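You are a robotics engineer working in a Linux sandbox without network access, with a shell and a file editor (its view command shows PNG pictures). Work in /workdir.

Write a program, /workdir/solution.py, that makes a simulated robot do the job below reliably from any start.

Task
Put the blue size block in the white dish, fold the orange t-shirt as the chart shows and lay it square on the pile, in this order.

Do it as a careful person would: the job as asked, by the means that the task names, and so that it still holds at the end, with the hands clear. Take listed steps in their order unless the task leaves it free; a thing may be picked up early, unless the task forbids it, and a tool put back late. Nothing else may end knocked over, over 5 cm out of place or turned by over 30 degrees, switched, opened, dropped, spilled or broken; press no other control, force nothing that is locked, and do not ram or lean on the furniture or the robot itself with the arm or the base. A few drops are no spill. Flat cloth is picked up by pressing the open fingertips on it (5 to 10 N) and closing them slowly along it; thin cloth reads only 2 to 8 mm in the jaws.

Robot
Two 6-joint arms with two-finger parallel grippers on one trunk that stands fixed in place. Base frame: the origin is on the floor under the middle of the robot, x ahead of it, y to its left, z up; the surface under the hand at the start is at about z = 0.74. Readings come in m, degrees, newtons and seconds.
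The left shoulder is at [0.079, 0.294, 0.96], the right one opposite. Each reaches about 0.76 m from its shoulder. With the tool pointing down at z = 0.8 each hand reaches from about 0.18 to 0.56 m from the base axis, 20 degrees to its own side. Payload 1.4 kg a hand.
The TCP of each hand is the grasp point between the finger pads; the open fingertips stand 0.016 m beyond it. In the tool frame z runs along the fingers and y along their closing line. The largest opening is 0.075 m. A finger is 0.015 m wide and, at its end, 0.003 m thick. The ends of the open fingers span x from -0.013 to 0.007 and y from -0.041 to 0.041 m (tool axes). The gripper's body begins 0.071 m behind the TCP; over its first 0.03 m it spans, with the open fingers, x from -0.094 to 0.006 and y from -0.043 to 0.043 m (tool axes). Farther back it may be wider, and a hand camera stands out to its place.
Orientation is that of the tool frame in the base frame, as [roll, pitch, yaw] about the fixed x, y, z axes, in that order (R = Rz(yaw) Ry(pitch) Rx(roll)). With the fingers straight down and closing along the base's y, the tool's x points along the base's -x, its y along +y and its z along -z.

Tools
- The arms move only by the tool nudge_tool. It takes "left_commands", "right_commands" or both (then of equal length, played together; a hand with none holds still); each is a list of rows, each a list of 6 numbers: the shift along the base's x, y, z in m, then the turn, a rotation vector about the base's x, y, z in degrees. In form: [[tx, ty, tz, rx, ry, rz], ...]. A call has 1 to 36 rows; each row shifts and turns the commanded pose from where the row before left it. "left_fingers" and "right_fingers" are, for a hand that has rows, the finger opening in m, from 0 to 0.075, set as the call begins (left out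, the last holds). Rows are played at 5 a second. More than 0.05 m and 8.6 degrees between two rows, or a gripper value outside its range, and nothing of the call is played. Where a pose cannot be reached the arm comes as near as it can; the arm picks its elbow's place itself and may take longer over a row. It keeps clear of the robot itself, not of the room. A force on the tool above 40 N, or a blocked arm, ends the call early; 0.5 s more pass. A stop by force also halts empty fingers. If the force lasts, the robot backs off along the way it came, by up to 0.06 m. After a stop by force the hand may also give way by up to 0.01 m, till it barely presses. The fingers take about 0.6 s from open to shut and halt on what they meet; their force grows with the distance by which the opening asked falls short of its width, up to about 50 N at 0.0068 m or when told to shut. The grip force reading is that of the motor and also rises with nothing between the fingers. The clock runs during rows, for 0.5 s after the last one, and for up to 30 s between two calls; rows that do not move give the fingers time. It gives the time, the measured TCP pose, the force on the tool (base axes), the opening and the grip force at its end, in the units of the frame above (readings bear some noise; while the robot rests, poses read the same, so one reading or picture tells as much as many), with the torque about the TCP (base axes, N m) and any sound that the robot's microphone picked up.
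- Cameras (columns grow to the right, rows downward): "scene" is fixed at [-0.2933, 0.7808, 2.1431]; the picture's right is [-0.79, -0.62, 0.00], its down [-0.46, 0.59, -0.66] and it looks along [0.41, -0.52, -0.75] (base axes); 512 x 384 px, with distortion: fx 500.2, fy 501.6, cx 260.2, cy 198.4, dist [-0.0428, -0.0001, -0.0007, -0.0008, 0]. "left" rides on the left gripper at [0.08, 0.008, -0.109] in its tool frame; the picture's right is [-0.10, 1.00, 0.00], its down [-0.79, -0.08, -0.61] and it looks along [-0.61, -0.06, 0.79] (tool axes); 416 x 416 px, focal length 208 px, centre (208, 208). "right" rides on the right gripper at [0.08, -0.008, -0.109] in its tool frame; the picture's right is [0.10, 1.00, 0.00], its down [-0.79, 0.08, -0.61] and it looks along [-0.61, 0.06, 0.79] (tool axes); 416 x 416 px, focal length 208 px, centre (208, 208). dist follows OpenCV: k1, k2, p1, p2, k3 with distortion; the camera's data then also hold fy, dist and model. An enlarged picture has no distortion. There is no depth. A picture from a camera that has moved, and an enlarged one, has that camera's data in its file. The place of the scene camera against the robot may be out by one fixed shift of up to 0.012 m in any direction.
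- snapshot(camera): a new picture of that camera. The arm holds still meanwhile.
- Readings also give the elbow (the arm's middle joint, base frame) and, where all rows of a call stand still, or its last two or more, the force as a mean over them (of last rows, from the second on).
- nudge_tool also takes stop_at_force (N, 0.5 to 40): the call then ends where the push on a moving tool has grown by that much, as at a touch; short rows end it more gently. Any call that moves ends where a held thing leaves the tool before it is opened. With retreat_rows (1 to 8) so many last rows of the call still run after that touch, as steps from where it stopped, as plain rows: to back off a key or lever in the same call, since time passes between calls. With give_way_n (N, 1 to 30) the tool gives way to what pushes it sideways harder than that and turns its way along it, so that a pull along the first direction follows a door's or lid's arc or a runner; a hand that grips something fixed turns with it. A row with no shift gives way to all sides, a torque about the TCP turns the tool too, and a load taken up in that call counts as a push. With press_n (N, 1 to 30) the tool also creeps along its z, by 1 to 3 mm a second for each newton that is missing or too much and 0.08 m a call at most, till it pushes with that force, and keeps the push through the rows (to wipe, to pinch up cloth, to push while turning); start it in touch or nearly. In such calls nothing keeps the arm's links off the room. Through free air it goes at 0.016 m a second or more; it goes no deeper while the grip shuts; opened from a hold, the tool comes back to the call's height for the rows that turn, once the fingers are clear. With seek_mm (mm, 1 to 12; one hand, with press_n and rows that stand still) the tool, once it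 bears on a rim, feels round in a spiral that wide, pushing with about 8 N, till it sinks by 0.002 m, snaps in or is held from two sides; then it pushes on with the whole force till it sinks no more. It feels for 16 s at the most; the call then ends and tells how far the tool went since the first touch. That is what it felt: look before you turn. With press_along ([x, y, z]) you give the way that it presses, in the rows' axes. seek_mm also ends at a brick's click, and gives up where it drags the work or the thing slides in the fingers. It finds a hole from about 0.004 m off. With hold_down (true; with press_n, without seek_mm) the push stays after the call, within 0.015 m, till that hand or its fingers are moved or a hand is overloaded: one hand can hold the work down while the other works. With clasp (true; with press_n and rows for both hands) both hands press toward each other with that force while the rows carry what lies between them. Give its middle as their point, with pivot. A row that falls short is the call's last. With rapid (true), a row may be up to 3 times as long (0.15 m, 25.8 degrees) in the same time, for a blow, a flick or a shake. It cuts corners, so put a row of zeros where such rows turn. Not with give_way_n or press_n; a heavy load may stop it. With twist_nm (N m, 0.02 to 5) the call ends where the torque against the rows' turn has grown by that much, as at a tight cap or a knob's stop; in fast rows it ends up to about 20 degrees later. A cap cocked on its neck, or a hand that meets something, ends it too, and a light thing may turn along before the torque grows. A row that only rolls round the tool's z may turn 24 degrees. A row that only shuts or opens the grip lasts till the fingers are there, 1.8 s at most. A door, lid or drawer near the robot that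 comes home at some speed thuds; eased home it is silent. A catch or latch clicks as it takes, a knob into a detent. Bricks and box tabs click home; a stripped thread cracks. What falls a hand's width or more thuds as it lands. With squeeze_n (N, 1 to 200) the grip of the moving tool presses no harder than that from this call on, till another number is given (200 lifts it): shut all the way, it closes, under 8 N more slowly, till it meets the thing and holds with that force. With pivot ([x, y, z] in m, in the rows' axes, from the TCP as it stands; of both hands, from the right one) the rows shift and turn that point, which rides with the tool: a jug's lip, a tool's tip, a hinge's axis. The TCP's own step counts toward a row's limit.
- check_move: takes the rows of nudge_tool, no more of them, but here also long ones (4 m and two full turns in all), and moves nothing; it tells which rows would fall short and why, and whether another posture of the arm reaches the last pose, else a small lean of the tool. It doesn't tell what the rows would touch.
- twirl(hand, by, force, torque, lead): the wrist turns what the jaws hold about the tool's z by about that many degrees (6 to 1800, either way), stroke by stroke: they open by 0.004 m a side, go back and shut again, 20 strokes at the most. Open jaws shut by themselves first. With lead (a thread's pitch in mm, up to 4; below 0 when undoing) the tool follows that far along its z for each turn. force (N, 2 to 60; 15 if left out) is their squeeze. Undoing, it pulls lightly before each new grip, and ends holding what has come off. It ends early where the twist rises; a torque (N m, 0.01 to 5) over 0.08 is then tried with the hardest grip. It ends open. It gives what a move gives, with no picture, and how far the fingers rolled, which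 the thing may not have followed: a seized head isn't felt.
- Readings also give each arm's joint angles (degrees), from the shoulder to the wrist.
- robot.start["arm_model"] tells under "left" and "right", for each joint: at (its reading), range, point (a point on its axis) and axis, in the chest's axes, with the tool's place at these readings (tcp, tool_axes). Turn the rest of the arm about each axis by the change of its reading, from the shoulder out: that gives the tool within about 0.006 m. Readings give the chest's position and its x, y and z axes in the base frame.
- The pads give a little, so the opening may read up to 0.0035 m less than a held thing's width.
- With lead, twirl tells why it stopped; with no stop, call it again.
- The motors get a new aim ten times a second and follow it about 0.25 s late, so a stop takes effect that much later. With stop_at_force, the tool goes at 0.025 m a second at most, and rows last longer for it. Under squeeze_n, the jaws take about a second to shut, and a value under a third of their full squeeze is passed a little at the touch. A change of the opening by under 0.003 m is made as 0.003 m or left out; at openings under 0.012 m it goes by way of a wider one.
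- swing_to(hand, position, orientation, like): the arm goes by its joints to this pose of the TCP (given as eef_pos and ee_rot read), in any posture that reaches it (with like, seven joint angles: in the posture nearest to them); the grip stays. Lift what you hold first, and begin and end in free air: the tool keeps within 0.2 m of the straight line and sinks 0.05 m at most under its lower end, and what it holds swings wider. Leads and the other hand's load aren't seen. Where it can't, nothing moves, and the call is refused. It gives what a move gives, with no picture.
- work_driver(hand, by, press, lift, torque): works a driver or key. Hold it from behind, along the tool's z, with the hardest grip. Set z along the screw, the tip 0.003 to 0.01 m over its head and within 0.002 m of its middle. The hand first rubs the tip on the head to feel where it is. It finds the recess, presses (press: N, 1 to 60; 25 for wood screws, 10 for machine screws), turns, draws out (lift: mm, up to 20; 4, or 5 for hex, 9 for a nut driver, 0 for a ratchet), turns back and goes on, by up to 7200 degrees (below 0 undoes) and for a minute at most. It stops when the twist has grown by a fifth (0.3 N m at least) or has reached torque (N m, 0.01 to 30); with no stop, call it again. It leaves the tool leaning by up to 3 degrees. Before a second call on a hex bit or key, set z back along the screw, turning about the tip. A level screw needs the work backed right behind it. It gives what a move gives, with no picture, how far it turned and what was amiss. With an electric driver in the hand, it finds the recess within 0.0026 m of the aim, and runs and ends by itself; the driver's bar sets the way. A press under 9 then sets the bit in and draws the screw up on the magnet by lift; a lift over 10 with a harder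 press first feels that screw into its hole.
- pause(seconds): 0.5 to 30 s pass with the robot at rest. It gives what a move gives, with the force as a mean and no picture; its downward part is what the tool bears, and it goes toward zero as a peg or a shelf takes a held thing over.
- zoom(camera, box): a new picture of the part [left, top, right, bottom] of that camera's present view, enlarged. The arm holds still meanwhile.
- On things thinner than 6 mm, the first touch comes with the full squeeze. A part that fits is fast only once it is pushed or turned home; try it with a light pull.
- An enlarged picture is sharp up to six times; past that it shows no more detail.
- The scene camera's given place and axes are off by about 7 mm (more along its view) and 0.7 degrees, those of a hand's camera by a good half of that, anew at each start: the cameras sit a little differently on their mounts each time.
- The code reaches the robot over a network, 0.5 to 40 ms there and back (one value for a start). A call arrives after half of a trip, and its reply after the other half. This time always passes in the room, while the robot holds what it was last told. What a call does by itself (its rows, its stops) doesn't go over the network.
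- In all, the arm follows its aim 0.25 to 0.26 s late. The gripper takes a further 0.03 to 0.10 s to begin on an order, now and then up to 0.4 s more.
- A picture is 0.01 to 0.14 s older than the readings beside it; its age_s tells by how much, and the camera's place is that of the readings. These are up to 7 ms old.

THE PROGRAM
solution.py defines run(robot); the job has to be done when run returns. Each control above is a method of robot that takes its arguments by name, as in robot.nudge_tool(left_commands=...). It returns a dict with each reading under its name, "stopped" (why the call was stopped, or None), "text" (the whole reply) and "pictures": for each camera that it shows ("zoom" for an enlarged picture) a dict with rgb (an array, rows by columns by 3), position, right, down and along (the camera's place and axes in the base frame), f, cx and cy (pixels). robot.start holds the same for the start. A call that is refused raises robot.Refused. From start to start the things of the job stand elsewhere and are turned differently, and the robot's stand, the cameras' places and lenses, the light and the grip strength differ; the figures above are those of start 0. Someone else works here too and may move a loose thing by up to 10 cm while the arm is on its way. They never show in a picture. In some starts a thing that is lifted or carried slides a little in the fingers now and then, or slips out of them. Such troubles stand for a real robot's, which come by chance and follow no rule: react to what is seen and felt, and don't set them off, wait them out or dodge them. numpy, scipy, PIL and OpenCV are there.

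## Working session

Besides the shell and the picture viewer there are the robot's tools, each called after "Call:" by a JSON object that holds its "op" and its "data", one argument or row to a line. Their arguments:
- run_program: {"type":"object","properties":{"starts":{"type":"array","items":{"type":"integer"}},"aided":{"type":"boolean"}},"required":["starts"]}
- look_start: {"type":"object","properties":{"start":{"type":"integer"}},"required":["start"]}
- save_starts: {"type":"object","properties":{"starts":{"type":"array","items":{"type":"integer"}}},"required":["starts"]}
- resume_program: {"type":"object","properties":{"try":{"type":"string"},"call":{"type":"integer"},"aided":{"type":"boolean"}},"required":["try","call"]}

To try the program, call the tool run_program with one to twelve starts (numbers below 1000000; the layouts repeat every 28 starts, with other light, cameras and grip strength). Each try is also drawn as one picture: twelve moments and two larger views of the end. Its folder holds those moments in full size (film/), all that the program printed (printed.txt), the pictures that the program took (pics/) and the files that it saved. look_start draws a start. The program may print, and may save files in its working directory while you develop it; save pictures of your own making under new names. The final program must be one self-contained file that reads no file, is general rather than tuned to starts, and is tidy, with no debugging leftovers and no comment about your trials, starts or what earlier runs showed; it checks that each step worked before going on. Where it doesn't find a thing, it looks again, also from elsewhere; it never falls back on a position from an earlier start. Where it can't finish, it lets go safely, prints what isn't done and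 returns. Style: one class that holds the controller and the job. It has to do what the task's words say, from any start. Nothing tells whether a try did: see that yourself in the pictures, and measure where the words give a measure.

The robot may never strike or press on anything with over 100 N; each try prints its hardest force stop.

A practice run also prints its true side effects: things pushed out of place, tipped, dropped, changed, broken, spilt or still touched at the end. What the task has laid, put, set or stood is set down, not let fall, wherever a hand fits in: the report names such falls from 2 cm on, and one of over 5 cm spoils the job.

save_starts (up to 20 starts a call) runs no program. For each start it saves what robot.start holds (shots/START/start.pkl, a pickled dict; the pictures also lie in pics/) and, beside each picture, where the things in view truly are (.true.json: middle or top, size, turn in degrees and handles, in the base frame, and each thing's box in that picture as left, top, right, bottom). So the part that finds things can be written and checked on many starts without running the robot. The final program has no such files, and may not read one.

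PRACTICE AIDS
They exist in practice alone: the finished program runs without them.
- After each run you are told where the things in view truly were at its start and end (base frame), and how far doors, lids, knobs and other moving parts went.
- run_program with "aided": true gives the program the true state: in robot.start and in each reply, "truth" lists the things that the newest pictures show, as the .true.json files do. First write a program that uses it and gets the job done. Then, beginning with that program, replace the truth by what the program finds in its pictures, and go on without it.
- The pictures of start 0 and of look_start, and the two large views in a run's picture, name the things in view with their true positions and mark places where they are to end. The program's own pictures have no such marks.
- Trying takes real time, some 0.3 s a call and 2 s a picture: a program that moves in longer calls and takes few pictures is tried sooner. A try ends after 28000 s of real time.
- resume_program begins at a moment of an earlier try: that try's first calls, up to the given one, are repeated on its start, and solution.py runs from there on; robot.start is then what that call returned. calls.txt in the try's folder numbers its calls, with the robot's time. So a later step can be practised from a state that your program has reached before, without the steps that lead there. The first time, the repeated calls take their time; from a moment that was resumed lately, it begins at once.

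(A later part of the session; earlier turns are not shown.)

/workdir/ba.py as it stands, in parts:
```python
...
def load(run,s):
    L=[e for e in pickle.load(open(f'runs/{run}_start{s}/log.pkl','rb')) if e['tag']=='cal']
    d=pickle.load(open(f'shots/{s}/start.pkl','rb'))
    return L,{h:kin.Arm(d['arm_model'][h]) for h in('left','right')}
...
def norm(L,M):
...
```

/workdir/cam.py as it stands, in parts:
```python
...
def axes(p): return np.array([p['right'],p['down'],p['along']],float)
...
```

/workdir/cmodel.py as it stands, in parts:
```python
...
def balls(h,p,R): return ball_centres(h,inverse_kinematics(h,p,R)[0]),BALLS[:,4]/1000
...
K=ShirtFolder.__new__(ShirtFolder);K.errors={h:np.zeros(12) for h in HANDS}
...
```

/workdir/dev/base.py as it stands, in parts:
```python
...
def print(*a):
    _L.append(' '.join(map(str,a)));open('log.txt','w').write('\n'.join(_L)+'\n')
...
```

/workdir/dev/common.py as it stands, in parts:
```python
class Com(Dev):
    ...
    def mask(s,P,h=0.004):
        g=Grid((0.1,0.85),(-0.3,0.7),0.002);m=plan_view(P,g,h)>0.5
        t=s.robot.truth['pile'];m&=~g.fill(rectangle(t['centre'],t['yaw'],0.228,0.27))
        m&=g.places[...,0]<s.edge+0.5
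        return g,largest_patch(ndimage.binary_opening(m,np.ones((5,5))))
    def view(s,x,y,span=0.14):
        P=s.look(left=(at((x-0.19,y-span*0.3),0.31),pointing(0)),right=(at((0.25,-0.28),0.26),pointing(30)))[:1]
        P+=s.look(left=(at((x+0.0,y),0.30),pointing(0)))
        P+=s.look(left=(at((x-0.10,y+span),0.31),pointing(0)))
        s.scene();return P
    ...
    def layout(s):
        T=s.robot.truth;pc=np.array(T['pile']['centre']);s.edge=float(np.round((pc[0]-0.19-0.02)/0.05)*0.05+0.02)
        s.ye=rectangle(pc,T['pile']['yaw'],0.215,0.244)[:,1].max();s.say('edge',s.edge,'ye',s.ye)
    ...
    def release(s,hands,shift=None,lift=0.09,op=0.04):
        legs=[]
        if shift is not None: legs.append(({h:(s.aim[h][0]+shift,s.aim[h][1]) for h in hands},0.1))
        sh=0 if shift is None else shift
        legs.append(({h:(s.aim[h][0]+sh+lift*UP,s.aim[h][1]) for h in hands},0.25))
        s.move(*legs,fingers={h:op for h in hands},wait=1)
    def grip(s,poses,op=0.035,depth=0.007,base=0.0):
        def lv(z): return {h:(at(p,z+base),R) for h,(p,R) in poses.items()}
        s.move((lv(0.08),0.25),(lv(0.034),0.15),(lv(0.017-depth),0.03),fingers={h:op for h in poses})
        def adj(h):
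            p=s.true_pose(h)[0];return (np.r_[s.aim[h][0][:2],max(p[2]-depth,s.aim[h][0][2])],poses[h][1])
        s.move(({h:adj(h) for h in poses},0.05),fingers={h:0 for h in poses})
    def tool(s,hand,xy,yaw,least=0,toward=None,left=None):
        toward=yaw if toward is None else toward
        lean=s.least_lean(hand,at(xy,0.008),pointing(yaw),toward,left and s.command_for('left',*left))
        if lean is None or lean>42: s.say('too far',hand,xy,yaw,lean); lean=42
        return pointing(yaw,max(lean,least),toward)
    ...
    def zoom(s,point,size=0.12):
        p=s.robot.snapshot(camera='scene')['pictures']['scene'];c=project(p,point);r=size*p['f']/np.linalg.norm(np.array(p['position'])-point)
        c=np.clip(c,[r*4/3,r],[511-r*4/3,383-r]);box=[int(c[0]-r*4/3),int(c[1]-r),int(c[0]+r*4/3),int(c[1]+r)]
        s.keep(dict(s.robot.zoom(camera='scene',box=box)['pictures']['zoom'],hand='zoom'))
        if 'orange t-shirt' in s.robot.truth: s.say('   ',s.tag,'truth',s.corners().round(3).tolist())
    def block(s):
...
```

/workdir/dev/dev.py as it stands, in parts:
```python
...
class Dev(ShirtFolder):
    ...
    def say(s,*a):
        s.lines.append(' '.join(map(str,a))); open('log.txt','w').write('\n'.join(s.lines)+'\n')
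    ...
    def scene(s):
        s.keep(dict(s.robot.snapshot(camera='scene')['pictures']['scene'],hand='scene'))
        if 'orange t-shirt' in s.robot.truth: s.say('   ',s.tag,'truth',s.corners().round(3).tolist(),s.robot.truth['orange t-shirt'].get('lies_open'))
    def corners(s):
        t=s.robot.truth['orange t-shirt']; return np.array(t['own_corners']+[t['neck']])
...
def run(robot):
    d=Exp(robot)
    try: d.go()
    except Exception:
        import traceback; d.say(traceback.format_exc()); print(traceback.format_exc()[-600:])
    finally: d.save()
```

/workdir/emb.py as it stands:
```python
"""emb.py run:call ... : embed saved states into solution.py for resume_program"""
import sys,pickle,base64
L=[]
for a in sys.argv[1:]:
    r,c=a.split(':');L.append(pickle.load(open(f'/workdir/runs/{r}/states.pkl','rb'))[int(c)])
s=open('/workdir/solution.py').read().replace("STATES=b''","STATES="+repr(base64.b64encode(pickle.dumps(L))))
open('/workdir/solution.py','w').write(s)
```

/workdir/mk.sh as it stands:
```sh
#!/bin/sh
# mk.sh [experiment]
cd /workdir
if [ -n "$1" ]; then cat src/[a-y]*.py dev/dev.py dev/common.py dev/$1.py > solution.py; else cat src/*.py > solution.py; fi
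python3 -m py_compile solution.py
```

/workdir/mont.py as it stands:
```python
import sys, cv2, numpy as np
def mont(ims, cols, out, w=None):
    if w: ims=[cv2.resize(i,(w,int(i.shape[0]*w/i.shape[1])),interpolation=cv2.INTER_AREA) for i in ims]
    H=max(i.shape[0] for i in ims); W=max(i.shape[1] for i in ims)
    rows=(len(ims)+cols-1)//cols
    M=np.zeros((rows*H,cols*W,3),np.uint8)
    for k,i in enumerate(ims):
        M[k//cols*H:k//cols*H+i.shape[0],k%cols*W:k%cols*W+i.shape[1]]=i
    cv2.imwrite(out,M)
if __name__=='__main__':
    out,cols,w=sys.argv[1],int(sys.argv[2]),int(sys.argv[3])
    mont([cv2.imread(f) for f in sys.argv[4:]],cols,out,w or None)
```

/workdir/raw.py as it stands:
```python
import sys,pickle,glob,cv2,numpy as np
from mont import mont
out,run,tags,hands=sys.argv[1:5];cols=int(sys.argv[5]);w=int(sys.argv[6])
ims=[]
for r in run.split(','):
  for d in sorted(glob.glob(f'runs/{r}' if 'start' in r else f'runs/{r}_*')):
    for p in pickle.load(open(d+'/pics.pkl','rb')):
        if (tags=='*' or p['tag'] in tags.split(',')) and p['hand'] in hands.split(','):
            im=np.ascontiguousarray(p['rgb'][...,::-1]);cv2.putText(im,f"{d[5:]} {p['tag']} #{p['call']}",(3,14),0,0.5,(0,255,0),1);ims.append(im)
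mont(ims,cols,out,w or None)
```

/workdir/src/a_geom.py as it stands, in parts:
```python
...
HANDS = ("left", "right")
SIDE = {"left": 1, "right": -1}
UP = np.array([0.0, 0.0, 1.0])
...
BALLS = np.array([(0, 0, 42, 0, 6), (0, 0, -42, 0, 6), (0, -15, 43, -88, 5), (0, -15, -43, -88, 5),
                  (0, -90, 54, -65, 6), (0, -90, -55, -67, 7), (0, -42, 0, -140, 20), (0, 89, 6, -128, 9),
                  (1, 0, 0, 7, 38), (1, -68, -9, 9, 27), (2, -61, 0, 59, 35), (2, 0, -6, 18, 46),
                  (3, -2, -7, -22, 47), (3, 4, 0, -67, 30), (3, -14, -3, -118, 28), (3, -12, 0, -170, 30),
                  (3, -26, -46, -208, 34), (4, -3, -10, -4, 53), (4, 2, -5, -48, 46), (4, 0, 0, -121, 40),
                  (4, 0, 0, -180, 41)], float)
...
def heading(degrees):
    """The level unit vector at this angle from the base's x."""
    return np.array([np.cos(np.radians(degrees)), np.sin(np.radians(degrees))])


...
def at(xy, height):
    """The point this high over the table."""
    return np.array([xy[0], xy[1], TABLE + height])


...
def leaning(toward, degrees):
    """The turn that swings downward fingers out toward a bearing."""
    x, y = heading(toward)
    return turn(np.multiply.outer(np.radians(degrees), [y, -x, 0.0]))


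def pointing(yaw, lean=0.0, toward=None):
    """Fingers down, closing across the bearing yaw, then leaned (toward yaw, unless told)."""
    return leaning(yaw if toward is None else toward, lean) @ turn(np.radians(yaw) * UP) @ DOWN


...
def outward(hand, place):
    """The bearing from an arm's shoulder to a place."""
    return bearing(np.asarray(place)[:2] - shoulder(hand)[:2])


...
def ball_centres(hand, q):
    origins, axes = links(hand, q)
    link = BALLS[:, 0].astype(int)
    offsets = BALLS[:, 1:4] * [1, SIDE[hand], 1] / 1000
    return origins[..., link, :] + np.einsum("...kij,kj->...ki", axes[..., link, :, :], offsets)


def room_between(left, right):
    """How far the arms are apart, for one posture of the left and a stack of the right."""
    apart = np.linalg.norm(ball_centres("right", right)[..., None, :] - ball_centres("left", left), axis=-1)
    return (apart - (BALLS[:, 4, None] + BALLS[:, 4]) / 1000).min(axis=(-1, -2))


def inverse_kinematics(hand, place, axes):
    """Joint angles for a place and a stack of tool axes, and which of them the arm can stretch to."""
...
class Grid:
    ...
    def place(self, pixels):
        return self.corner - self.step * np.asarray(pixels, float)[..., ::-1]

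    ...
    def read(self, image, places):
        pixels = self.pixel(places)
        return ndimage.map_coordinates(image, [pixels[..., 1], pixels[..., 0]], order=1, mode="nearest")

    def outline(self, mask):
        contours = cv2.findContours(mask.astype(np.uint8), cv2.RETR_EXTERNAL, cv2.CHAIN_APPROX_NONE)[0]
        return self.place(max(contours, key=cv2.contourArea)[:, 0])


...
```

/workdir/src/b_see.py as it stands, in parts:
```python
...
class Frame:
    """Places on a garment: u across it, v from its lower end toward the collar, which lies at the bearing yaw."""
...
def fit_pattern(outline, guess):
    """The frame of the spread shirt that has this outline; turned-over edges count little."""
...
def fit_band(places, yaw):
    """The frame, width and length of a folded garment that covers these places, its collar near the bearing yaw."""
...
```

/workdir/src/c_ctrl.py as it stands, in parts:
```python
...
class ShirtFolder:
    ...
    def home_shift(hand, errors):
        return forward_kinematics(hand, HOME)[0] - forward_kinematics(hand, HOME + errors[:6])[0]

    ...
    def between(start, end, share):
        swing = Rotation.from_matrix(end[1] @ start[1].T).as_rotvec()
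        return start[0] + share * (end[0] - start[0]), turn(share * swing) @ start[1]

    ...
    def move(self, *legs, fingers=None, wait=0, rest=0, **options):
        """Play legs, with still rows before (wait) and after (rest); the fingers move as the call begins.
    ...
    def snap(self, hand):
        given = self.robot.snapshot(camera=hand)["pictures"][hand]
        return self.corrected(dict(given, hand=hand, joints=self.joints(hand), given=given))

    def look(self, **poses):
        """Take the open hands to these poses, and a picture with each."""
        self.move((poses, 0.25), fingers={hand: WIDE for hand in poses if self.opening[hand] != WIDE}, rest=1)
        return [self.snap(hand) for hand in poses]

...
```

```bash
cd /workdir && cat > dev/e13.py <<'EOF'
class Exp(Com):
    def band(s,yaw,x=None,y=None):
        g,m=s.mask(s.view(x or 0.42,y or s.ye+0.25));F,W,L=fit_band(g.places[m],yaw);s.say('band',F.origin,F.yaw,W,L);return F,W,L
    def arc(s,F,G,R,side,R0=None):
        legs=[]
        for t in np.linspace(0,1,7)[1:]:
            goal={}
            for h,g in G.items():
                half=0.088+0.018*g[1]/0.38
                r=g[0]-half;uu=half+r*np.cos(np.pi*t)
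                goal[h]=(at(F.place([uu*side,g[1]]),0.018+0.012*t+0.7*r*np.sin(np.pi*t)),R[h] if R0 is None or t>0.45 else R0[h])
            legs.append((goal,0.2))
        return legs
    def points(s,F,places,side):
        uv=F.uv(places[places[:,0]>s.edge+0.012]);u=uv[:,0]*side;v=uv[:,1]
        k=np.argmax(u-0.7*v-9*(v>0.1));hem=np.array([u[k]-0.012,v[k]+0.018]);k=np.argmax(u+0.2*v-9*(v<0.2));sl=np.array([u[k]-0.022,v[k]])
        G={'right':hem,'left':sl};s.say('points',G);return G,{h:F.place(g*[side,1]) for h,g in G.items()}
    def drop(s,way):
        sh={'right':np.r_[0.03*way,0],'left':np.zeros(3)}
        s.move(({h:(s.aim[h][0]+sh[h],s.aim[h][1]) for h in HANDS},0.1),({h:(s.aim[h][0]+sh[h]+0.09*UP,s.aim[h][1]) for h in HANDS},0.25),fingers={'right':0.025,'left':0.04},wait=1)
    def near(s,F,places):
        G,P=s.points(F,places,-1);a=F.yaw-90
        R={'right':s.tool('right',P['right'],a+90),'left':s.tool('left',P['left'],a-90)}
        s.grip({h:(P[h],R[h]) for h in G})
        F2=Frame((0.405,max(s.ye+0.045,0.0)),88);R0={h:leaning(180,25)@R[h] for h in G}
        s.move(({h:(at(P[h],0.03),R[h]) for h in G},0.1),({h:(at(F2.place(g*[-1,1]),0.03),R0[h]) for h,g in G.items()},0.15))
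        s.move(*s.arc(F2,G,R,-1,R0=R0));s.drop(F2.axes[0]);return F2
    def plough(s,F):
        a,b=F.place([0.035,0.045]),F.place([0.19,0.045]);R=s.tool('right',b,F.yaw-90,25)
        s.move(({'right':(at(a,0.1),R),'left':(at((0.4,0.38),0.25),pointing(0))},0.25),({'right':(at(a,0.04),R)},0.15),({'right':(at(a,0.021),R)},0.04),({'right':(at(b,0.021),R)},0.08),({'right':(at(b,0.1),R)},0.25),fingers={'right':0.045})
    def far(s,F,places):
        G,P=s.points(F,places,1)
        R={h:s.tool(h,P[h],outward(h,P[h]),25) for h in G}
        s.grip({h:(P[h],R[h]) for h in G})
        s.move(*s.arc(F,G,R,1));s.drop(-F.axes[0])
    def ends(s,F,w,inset,op):
        a=F.yaw-90;P={h:F.place([w*SIDE[h],inset]) for h in HANDS}
        R={'right':s.tool('right',P['right'],a+10,30,toward=35),'left':s.tool('left',P['left'],a-10,28,toward=15)}
        s.move(({h:(at(P[h]-[0,0.06*(h=="right")],0.12),R[h]) for h in HANDS},0.25),fingers={h:op for h in HANDS})
        def lv(z): return {h:(at(P[h],z),R[h]) for h in HANDS}
        s.move((lv(0.08),0.25),(lv(0.04),0.15),(lv(0.012),0.03))
        s.move(fingers={h:0.0 for h in HANDS},rest=3)
        return R
    def half(s,F,L):
        R=s.ends(F,0.068,0.016,0.052)
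        def both(v,z,lean): return {h:(at(F.place([0.071*SIDE[h],v]),z),leaning(90,lean*(h=='right'))@R[h]) for h in HANDS}
        yf=np.clip(s.ye+0.04,0.0,0.065);v0=(yf+0.244-0.39-F.origin[1])
        s.move((both(-0.02,0.09,10),0.15),(both(v0,0.19,25),0.15),rest=1)
        s.tag='halfup';Q=[s.snap('right')];s.scene();vc=F.uv(s.corners()[4])[1]+0.011
        vf=vc-0.246;land=vf+(L-0.246-0.005)-0.048
        s.tag='half'
        s.move((both(vf-0.02,0.19,35),0.15),(both(vf+0.45*(land-vf),0.16,35),0.15),(both(vf+0.8*(land-vf),0.09,30),0.15),(both(land,0.04,25),0.15))
        s.release(HANDS,shift=np.r_[0.055*F.axes[1],0],op=0.02)
    def transfer(s,F,L):
        w=0.078;R=s.ends(F,w,0.014,0.048);b0=F.yaw-90
        t=s.robot.truth['pile'];a=t['yaw']+90;T=Frame(np.array(t['centre'][:2])-0.122*heading(a),a)
        def up(v,z): return {h:(at(F.place([w*SIDE[h],v]),z),R[h]) for h in HANDS}
        s.tag='lift';s.move((up(0.02,0.1),0.15),(up(0.04,0.2),0.15),(up(0.06,0.315),0.15),rest=1);s.zoom(at(F.origin,0.17),0.2)
        end={'left':leaning(a,25)@pointing(min(a+70,62)),'right':leaning(a,25)@pointing(min(a+90,100))}
        def on(v,z): return {h:(at(T.place([-w*SIDE[h],v]),z),end[h]) for h in HANDS}
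        c0=F.place([0,0.06]);c1=T.place([0,0.235]);legs=[]
        for f in(0.25,0.5,0.75,1):
            b=b0+f*(a+90-b0);c=c0+f*(c1-c0)
            legs.append(({h:(at(c+w*SIDE[h]*heading(b),0.315),s.between((c,R[h]),(c,end[h]),f)[1]) for h in HANDS},0.15))
        s.tag='turn';s.move(*legs,rest=3);s.zoom(at(c1,0.17),0.2)
        s.tag='lay';s.move((on(0.22,0.28),0.1),(on(0.16,0.245),0.12),(on(0.09,0.19),0.12));s.zoom(at(T.place([0,0.16]),0.1),0.17)
        s.move((on(0.035,0.12),0.12),(on(0.01,0.075),0.1));s.zoom(at(T.place([0,0.12]),0.06),0.17)
        s.release(HANDS,shift=np.r_[-0.01*T.axes[1],0],op=0.03)
        s.tag='done';c=T.place([0,0.12])
        s.look(right=(at(c+[-0.03,-0.03],0.30),pointing(10)),left=(at((0.3,0.3),0.3),pointing(0)))
        s.look(right=(at((0.25,-0.28),0.26),pointing(30)));s.zoom(at(c,0.05),0.15)
    def go(s):
        s.tag='block';s.block()
        s.tag='flat';P=s.view(s.xs+0.24,s.ye+0.26);g,m=s.mask(P);o=g.outline(m)[::2]
        F=fit_pattern(o,Frame(o.mean(0)-[0,0.26],90));s.say('frame',F.origin,F.yaw)
        s.tag='near';F=s.near(F,g.places[m]);s.plough(F)
        s.tag='one';g,m=s.mask(s.view(0.44,s.ye+0.28))
        s.tag='far';s.far(F,g.places[m])
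        s.tag='strip';F,W,L=s.band(F.yaw)
        s.tag='hem';s.half(F,L)
        s.tag='packet';F,W,L=s.band(F.yaw,y=s.ye+0.2)
        s.tag='fold';s.transfer(F,L)
EOF
./mk.sh e13 && cat > dry.py <<'EOF'
import sys,os;sys.path.insert(0,'/workdir')
from fake import *
os.chdir('/tmp');S.Dev.scene=S.Dev.mark=lambda s:None;S.Dev.snap=lambda s,h:None;S.Com.zoom=lambda *a:None
for st in (0,1,2,3,4,9,11,13,18):
    f=F(st);d=S.Exp(f);d.layout();yf=np.clip(d.ye+0.04,0,0.065);d.corners=lambda:np.array([[0.42,yf+0.235]]*5)
    try:
        d.look(left=(S.at((0.32,0.39),0.31),S.pointing(0)),right=(S.at((0.25,-0.28),0.26),S.pointing(30)));f.cl=[]
        d.half(S.Frame([0.42,max(d.ye+0.04,0)],90),0.48);print(st,round(d.ye,2),f.cl,end=' | ');f.cl=[]
        d.look(left=(S.at((0.32,0.39),0.31),S.pointing(0)),right=(S.at((0.25,-0.28),0.26),S.pointing(30)))
        d.transfer(S.Frame([0.42,yf],90),0.246);print(f.cl[1:-2],[l for l in d.lines if 'far' in l])
    except S.Trouble as e: print(e)
EOF
python3 dry.py
```

```text
0 0.07 [(16, 55), (15, 37), (16, 38), (10, 38), (15, 41), (19, 41)] | [(19, 56), (16, 31), (17, 31), (15, 31), (12, 181), (15, 77), (15, -40), (17, -40)] []
1 -0.01 [(17, 56), (15, 37), (17, 38), (1, 37), (6, 41), (22, 41)] | [(22, 56), (15, 31), (17, 31), (15, 31), (0, 179), (15, 59), (-17, -31), (-18, -31)] []
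2 -0.05 [(17, 56), (16, 37), (17, 37), (0, 35), (2, 41), (25, 41)] | [(22, 56), (15, 30), (17, 31), (15, 30), (16, 181), (4, 153), (15, 22), (15, 18)] []
3 0.03 [(16, 57), (15, 37), (15, 38), (10, 38), (15, 41), (19, 41)] | [(19, 56), (16, 31), (17, 31), (15, 31), (13, 181), (13, 91), (-22, 0), (-25, -15)] []
4 -0.12 [(17, 56), (16, 37), (17, 37), (0, 35), (2, 41), (25, 41)] | [(22, 56), (15, 30), (17, 31), (15, 30), (15, 177), (17, 85), (-7, -24), (-9, -24)] []
9 -0.13 [(17, 56), (16, 37), (17, 37), (0, 35), (2, 41), (25, 41)] | [(22, 56), (15, 30), (17, 31), (15, 30), (16, 181), (21, 140), (9, 12), (2, 11)] []
11 -0.04 [(17, 56), (16, 37), (17, 37), (0, 36), (2, 41), (24, 41)] | [(22, 56), (15, 30), (17, 31), (15, 30), (14, 181), (14, 114), (-8, 5), (-11, 5)] []
13 -0.05 [(17, 56), (16, 37), (17, 37), (0, 35), (2, 41), (25, 41)] | [(22, 56), (15, 30), (17, 31), (15, 30), (13, 176), (5, 47), (-23, -29), (-30, -40)] []
18 0.07 [(16, 55), (15, 37), (16, 38), (10, 38), (15, 41), (19, 41)] | [(19, 56), (16, 31), (17, 31), (15, 31), (5, 188), (13, 182), (15, 77), (15, 68)] []
```

```bash
cd /workdir && python3 emb.py 008_start2:57 && grep -c STATES solution.py
```

```text
2
```

Call:
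{"op": "resume_program", "data": {
  "try": "008_start2",
  "call": 57,
  "aided": true
}}

```text
start 2: the program ran to its end; ended at 203 s after 77 calls; force stops 2, the hardest at 40 N; side effects: none; picture: runs/022_start2/film.png
truly, at the start (base frame, m): blue size block middle [0.42, -0.168, 0.791], turned -93.0 degrees; white dish top [0.694, -0.183, 0.744], turned -83.0 degrees; orange t-shirt middle [0.589, 0.2, 0.762], its own corners (two of the hem, then the upper outer ends) [[0.545, 0.216, 0.746], [0.565, 0.216, 0.741], [0.603, 0.121, 0.741], [0.555, 0.345, 0.743]], the middle of its top edge [0.678, 0.215, 0.742], 21% lying open; folded orange t-shirt middle [0.454, -0.176, 0.771], turned -97.0 degrees; folded orange t-shirt middle [0.463, -0.18, 0.75], turned -100.0 degrees; white dish middle [0.694, -0.183, 0.751], turned -83.0 degrees
truly, at the end (base frame, m): blue size block middle [0.693, -0.184, 0.754], turned -170.0 degrees; white dish top [0.694, -0.183, 0.744], turned -83.0 degrees; orange t-shirt middle [0.489, -0.236, 0.811], its own corners (two of the hem, then the upper outer ends) [[0.538, -0.163, 0.808], [0.54, -0.225, 0.818], [0.518, -0.228, 0.82], [0.476, -0.13, 0.804]], the middle of its top edge [0.498, -0.183, 0.789], 16% lying open; folded orange t-shirt middle [0.454, -0.176, 0.771], turned -97.0 degrees; folded orange t-shirt middle [0.463, -0.18, 0.75], turned -100.0 degrees
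```

```bash
cd /workdir; cut -c1-230 runs/022_start2/log.txt | tail -n +14 | grep -v 'gap7[45].. g0 | r.*gap7[45]'; python3 zoomtop.py v/a.png 3 0.0013 -0.25,0.25,-0.31,0.31 022:one,strip,packet; python3 raw.py v/b.png 022 'lift,turn,lay,done' zoom,right 4 380
```

```text
#72 t115.7 rt96 near | l [0.227 0.391 0.769] e[ 4 -1 -1] gap2.3 g52 | r [0.253 0.033 0.77 ] e[4 2 1] gap3.2 g52 
#73 t118.3 rt109 near | l [0.4   0.387 0.769] e[-2  1 -1] gap2.3 g53 | r [0.379 0.026 0.77 ] e[-5  0  0] gap3.2 g53 
#74 t120.2 rt118 near | l [0.401 0.386 0.858] e[ 0 -1 -2] gap40.3 g0 | r [0.412 0.027 0.854] e[-1  1 -6] gap25.2 g0 
too far right [0.596 0.038] -2.0 44.0
#75 t127.1 rt130 near | l [0.401 0.38  0.991] e[1 0 1] gap40.3 g0 | r [0.597 0.043 0.84 ] e[0 6 0] gap45.2 g0 
    one truth [[0.568, -0.009, 0.751], [0.409, 0.0, 0.755], [0.354, 0.38, 0.753], [0.625, 0.383, 0.755], [0.425, 0.458, 0.742]] 0.69
points {'right': array([0.147, 0.016]), 'left': array([0.208, 0.376])}
#84 t137.8 rt144 far | l [0.63  0.369 0.758] e[4 0 8] gap35.1 g0 | r [0.556 0.013 0.758] e[3 3 8] gap35.1 g0 
#85 t139.1 rt151 far | l [0.631 0.368 0.759] e[ 5 -1  8] gap2.6 g22 | r [0.556 0.015 0.759] e[4 4 7] gap2.0 g53 
#86 t141.9 rt163 far | l [0.426 0.374 0.774] e[ 4 -1  5] gap2.6 g22 | r [0.438 0.017 0.773] e[2 3 4] gap2.0 g53 
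#87 t143.7 rt171 far | l [0.421 0.373 0.859] e[-1 -3 -2] gap40.6 g0 | r [0.406 0.014 0.857] e[ 0 -1 -3] gap24.9 g0 
    strip truth [[0.445, -0.001, 0.758], [0.416, -0.002, 0.758], [0.355, 0.378, 0.753], [0.413, 0.383, 0.766], [0.425, 0.457, 0.742]] 0.52
band [ 0.411 -0.013] 87.09547778308496 0.200452473618037 0.47847128143428264
#96 t152.6 rt184 hem | l [ 0.481 -0.001  0.863] e[1 0 3] gap51.9 g0 | r [ 0.345 -0.051  0.862] e[0 2 2] gap51.9 g0 
#97 t155.1 rt192 hem | l [0.485 0.019 0.767] e[ 5 19 16] gap51.9 g0 | r [ 0.35  -0.004  0.765] e[  5 -10  12] gap51.3 g0 
#98 t155.9 rt197 hem | l [0.487 0.012 0.766] e[0 0 0] gap2.9 g7 | r [ 0.351 -0.001  0.762] e[0 0 0] gap27.3 g0 stopped in row 1 (right hand): the force on the tool passed its limit at 40 N (the readings are from after the stop); t
#99 t159.1 rt216 hem | l [ 0.476 -0.15   0.93 ] e[ 0 -1  0] gap2.9 g7 | r [ 0.329 -0.143  0.922] e[-5  0 -9] gap27.3 g0 
    halfup truth [[0.449, -0.175, 0.884], [0.425, -0.118, 0.824], [0.409, 0.171, 0.753], [0.468, 0.167, 0.766], [0.492, 0.239, 0.742]] 0.39
#102 t163.7 rt244 half | l [0.494 0.18  0.783] e[ 2 -4  3] gap2.9 g7 | r [0.351 0.19  0.781] e[0 0 1] gap27.3 g0 
#103 t165.7 rt254 half | l [0.498 0.236 0.867] e[ 2 -2 -3] gap20.0 g0 | r [0.356 0.245 0.863] e[ 2 -1 -7] gap20.3 g0 
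    packet truth [[0.438, 0.212, 0.77], [0.433, 0.086, 0.778], [0.408, 0.176, 0.752], [0.466, 0.177, 0.757], [0.49, 0.243, 0.742]] 0.3
band [ 0.424 -0.023] 70.90849779350941 0.21329405424983022 0.28879921237985534
#112 t175.7 rt267 fold | l [ 0.503 -0.038  0.862] e[ 1 -3  2] gap48.1 g0 | r [ 0.354 -0.042  0.862] e[-1  3  2] gap48.1 g0 
#113 t178.3 rt278 fold | l [ 0.505 -0.016  0.768] e[0 0 0] gap48.1 g0 | r [0.355 0.001 0.769] e[0 0 0] gap47.8 g0 stopped in row 9 (right hand): the force on the tool passed its limit at 40 N (the readings are from after the stop)
#114 t179.6 rt287 fold | l [ 0.505 -0.018  0.762] e[ 0 -2 -7] gap0.0 g26 | r [0.354 0.001 0.768] e[-1  0 -1] gap2.0 g53 
#115 t182.7 rt309 lift | l [0.517 0.002 1.052] e[ 0 -6 -3] gap0.0 g26 | r [0.368 0.056 1.032] e[ -2  -2 -23] gap2.0 g53 
    lift truth [[0.447, 0.114, 0.777], [0.434, 0.079, 0.855], [0.429, 0.11, 0.845], [0.396, 0.109, 0.803], [0.385, 0.158, 0.76]]
#118 t190.7 rt388 turn | l [ 0.578 -0.114  1.055] e[ 1 -2  1] gap0.0 g26 | r [ 0.552 -0.264  1.051] e[-4  3 -4] gap1.7 g53 
    turn truth [[0.549, -0.156, 0.799], [0.572, -0.204, 0.85], [0.547, -0.206, 0.849], [0.478, -0.129, 0.805], [0.493, -0.179, 0.792]]
#121 t193.8 rt416 lay | l [ 0.409 -0.095  0.908] e[-22  -1 -22] gap0.0 g26 | r [ 0.422 -0.249  0.942] e[ 9  0 12] gap1.7 g54 
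    lay truth [[0.547, -0.164, 0.806], [0.564, -0.236, 0.806], [0.544, -0.236, 0.818], [0.476, -0.129, 0.804], [0.493, -0.18, 0.794]]
#124 t196.0 rt438 lay | l [ 0.338 -0.088  0.808] e[-14  -3  -6] gap0.0 g26 | r [ 0.339 -0.238  0.823] e[7 1 8] gap1.7 g53 
    lay truth [[0.536, -0.163, 0.81], [0.535, -0.223, 0.821], [0.513, -0.227, 0.821], [0.476, -0.13, 0.804], [0.498, -0.183, 0.789]]
#127 t197.7 rt454 lay | l [ 0.327 -0.088  0.897] e[-16  -4  -9] gap29.9 g0 | r [ 0.327 -0.239  0.909] e[ 3 -1  4] gap29.9 g0 
    done truth [[0.538, -0.163, 0.808], [0.54, -0.225, 0.818], [0.518, -0.228, 0.82], [0.476, -0.13, 0.804], [0.498, -0.183, 0.789]]
```

View /workdir/v/a.png

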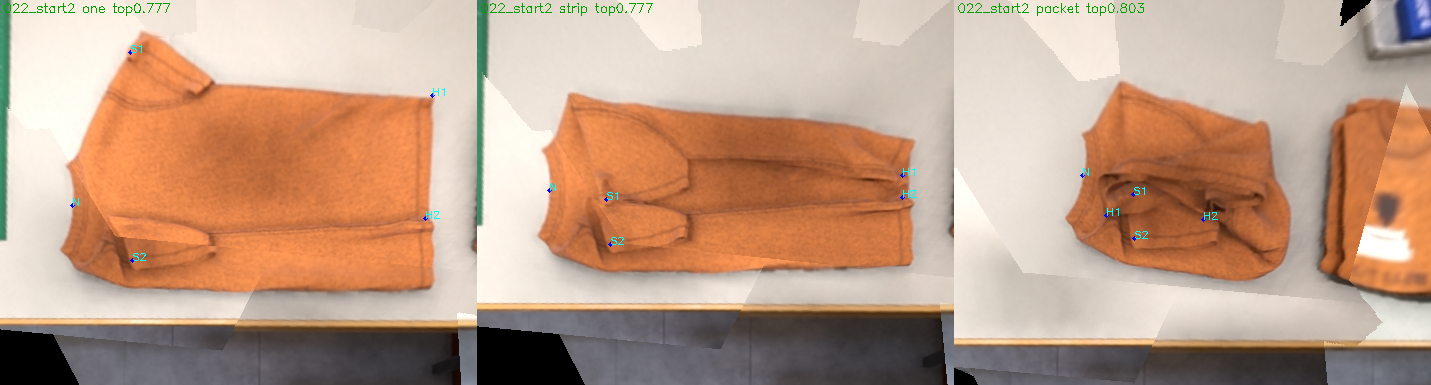

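View /workdir/v/b.png

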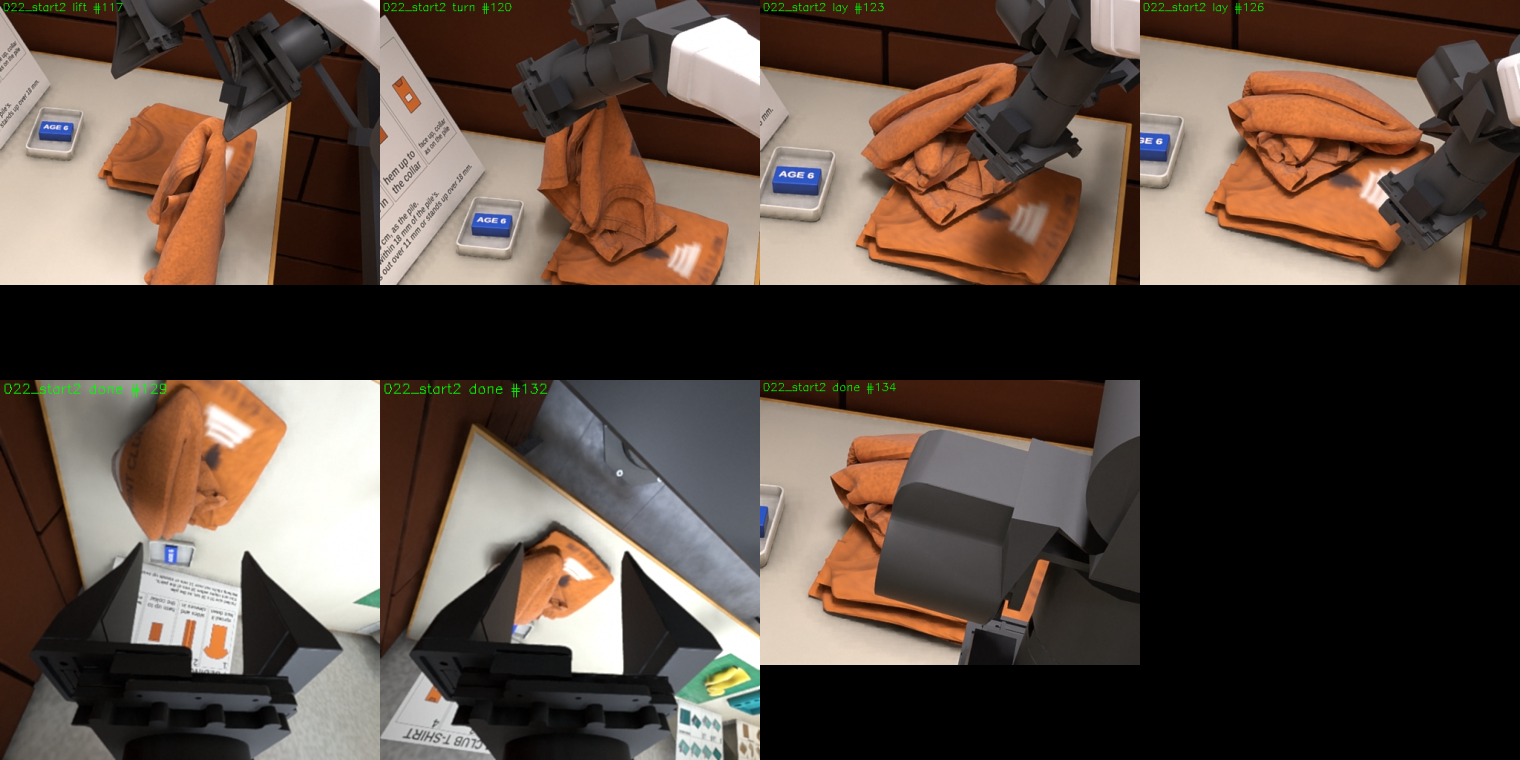

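```bash
cd /workdir && ls runs/022_start2/film | head -20; grep -n "^ *9[5-9]\|^ *11[2-4]" runs/022_start2/calls.txt | cut -c1-200; cat cmodel.py; python3 - <<'EOF'
import pickle,numpy as np
S=pickle.load(open('/workdir/runs/022_start2/states.pkl','rb'))
st=S[97]['state'];print({h:np.degrees(e[:6]).round(1) for h,e in st['errors'].items()})
EOF
```

```text
00_89s.png
01_94s.png
02_107s.png
03_114s.png
04_127s.png
05_142s.png
06_159s.png
07_169s.png
08_183s.png
09_191s.png
10_196s.png
11_203s.png
95:95 149.6 s snapshot
96:96 152.6 s nudge_tool
97:97 155.1 s nudge_tool
98:98 155.9 s nudge_tool
99:99 159.1 s nudge_tool
112:112 175.7 s nudge_tool
113:113 178.3 s nudge_tool
114:114 179.6 s nudge_tool
import pickle,numpy as np
exec(open('/workdir/src/a_geom.py').read());exec(open('/workdir/src/b_see.py').read());exec(open('/workdir/src/c_ctrl.py').read())
def balls(h,p,R): return ball_centres(h,inverse_kinematics(h,p,R)[0]),BALLS[:,4]/1000
def clearance(L,R): return room_between(inverse_kinematics('left',*L)[0],inverse_kinematics('right',*R)[0])
def bodyx(h,pose):
    c,r=balls(h,*pose);return (c[:12,0]-r[:12]).min()
K=ShirtFolder.__new__(ShirtFolder);K.errors={h:np.zeros(12) for h in HANDS}
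def tool(h,xy,yaw,least=0,z=0.008):
    l=K.least_lean(h,at(xy,z),pointing(yaw),yaw)
    if l is None or l>44: return None,l
    l=max(l,least);R=pointing(yaw,l)
    return ((at(xy,z),R) if K.postures(h,at(xy,z),R)[1] else None),l
{'left': array([-0.5,  0.6,  0.2, -0.6, -2.2,  1.4]), 'right': array([ 0.4,  0.7,  0.2, -1.1,  2.1,  2.3])}
```

```bash
cd /workdir && python3 mont.py v/a.png 2 700 runs/022_start2/film/06_159s.png runs/022_start2/film/09_191s.png; python3 - <<'EOF'
exec(open('/workdir/cmodel.py').read())
import pickle
S=pickle.load(open('/workdir/runs/022_start2/states.pkl','rb'))
for n in (96,97,113,121):
    st=S[n]['state']
    for key in('commanded','aim'):
        P=st[key];a,r=balls('left',*P['left']);b,_=balls('right',*P['right'])
        D=np.linalg.norm(a[:,None]-b[None],axis=-1)-r[:,None]-r[None];i,j=np.unravel_index(D.argmin(),D.shape)
        print(n,key,round(D.min()*1000),i,j,a[i].round(3),b[j].round(3),'z',P['left'][1][:,2].round(2),P['right'][1][:,2].round(2))
EOF
```

```text
96 commanded 18 11 9 [ 0.424 -0.032  1.08 ] [ 0.348 -0.071  1.048] z [ 0.48  0.14 -0.87] [ 0.45  0.37 -0.81]
96 aim 5 11 9 [ 0.427 -0.026  1.079] [ 0.36  -0.053  1.049] z [ 0.45  0.12 -0.88] [ 0.41  0.29 -0.87]
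97 commanded 17 12 10 [ 0.406 -0.017  0.999] [ 0.324 -0.041  0.951] z [ 0.48  0.14 -0.87] [ 0.5   0.43 -0.75]
97 aim -10 12 10 [ 0.408 -0.01   0.998] [ 0.347 -0.006  0.959] z [ 0.45  0.12 -0.88] [ 0.41  0.29 -0.87]
113 commanded 23 12 10 [ 0.414 -0.056  1.   ] [ 0.32  -0.069  0.956] z [ 0.54  0.21 -0.81] [ 0.57  0.46 -0.68]
113 aim 29 12 10 [ 0.417 -0.048  0.999] [ 0.315 -0.065  0.959] z [ 0.52  0.19 -0.83] [ 0.59  0.43 -0.68]
121 commanded 16 7 8 [ 0.331 -0.167  1.026] [ 0.286 -0.211  1.021] z [ 0.44 -0.03 -0.9 ] [ 0.83  0.04 -0.56]
121 aim 11 7 8 [ 0.334 -0.164  1.03 ] [ 0.351 -0.198  1.074] z [ 0.42 -0.05 -0.91] [ 0.42 -0.05 -0.91]
```

View /workdir/v/a.png

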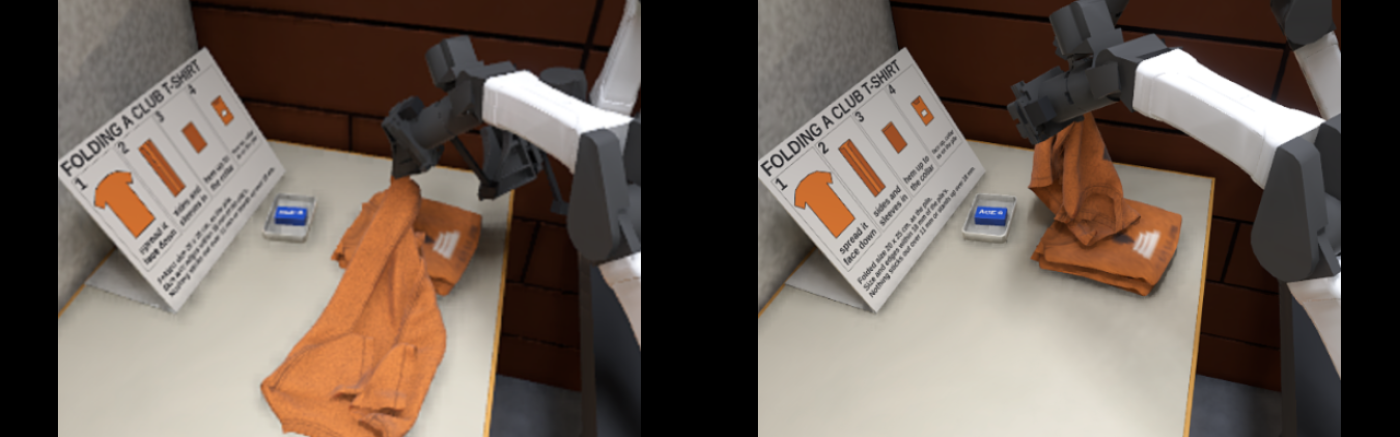

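```bash
cd /workdir && python3 - <<'EOF'
exec(open('/workdir/cmodel.py').read())
import pickle,re
for run in('022_start2','021_start2','019_start2','015_start2','013_start2'):
  S=pickle.load(open(f'/workdir/runs/{run}/states.pkl','rb'));log={int(l.split()[0][1:]):re.findall(r'e\[[^]]*\]',l) for l in open(f'/workdir/runs/{run}/log.txt') if l[0]=='#'}
  for n in sorted(log):
    if n not in S: continue
    st=S[n]['state'];P=st['commanded'];E=st['errors'];r=BALLS[:,4]/1000
    q={h:inverse_kinematics(h,*P[h])[0] for h in HANDS}
    a,b=[ball_centres(h,q[h]+E[h][:6])+K.home_shift(h,E[h]) for h in HANDS]
    D=np.linalg.norm(a[:,None]-b[None],axis=-1)-r[:,None]-r[None];i,j=np.unravel_index(D.argmin(),D.shape)
    c=room_between(q['left'],q['right'])
    if c<0.03: print(run[:3],n,'cmd',round(c*1000),'true',round(D.min()*1000),i,j,log[n])
print([K.home_shift(h,E[h]).round(4) for h in HANDS])
EOF
```

```text
022 96 cmd 18 true 23 11 9 ['e[1 0 3]', 'e[0 2 2]']
022 97 cmd 17 true 22 12 10 ['e[ 5 19 16]', 'e[  5 -10  12]']
022 98 cmd 25 true 30 12 10 ['e[0 0 0]', 'e[0 0 0]']
022 99 cmd 0 true 0 7 1 ['e[ 0 -1  0]', 'e[-5  0 -9]']
022 102 cmd 23 true 29 11 9 ['e[ 2 -4  3]', 'e[0 0 1]']
022 103 cmd 15 true 21 12 10 ['e[ 2 -2 -3]', 'e[ 2 -1 -7]']
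022 112 cmd 18 true 20 8 5 ['e[ 1 -3  2]', 'e[-1  3  2]']
022 113 cmd 23 true 29 12 10 ['e[0 0 0]', 'e[0 0 0]']
022 114 cmd 21 true 26 12 10 ['e[ 0 -2 -7]', 'e[-1  0 -1]']
022 115 cmd 15 true 15 8 5 ['e[ 0 -6 -3]', 'e[ -2  -2 -23]']
022 121 cmd 16 true 16 7 9 ['e[-22  -1 -22]', 'e[ 9  0 12]']
022 124 cmd 13 true 17 7 8 ['e[-14  -3  -6]', 'e[7 1 8]']
022 127 cmd 15 true 18 7 8 ['e[-16  -4  -9]', 'e[ 3 -1  4]']
019 92 cmd 16 true 19 7 5 ['e[0 2 2]', 'e[-3  2  0]']
019 95 cmd 16 true 14 7 1 ['e[ 0  4 -8]', 'e[-1  3 -3]']
019 98 cmd 16 true 20 7 5 ['e[2 0 4]', 'e[ 0  0 -1]']
019 99 cmd 16 true 18 7 5 ['e[ 2  1 -5]', 'e[-2  3 -3]']
015 100 cmd 24 true 24 17 10 ['e[-1  1 -4]', 'e[-1  2 -6]']
015 112 cmd 28 true 31 16 10 ['e[ 0 -2  4]', 'e[ 4 10  9]']
013 100 cmd 22 true 21 18 10 ['e[ 0  2 -4]', 'e[ 0  2 -4]']
013 111 cmd 29 true 29 17 10 ['e[ 2 -1  5]', 'e[ 2  8 12]']
013 112 cmd 25 true 26 17 10 ['e[-2 -3  4]', 'e[ 3 10  9]']
[array([-0.0014,  0.0043,  0.0043]), array([-0.003 ,  0.0024,  0.0057])]
```

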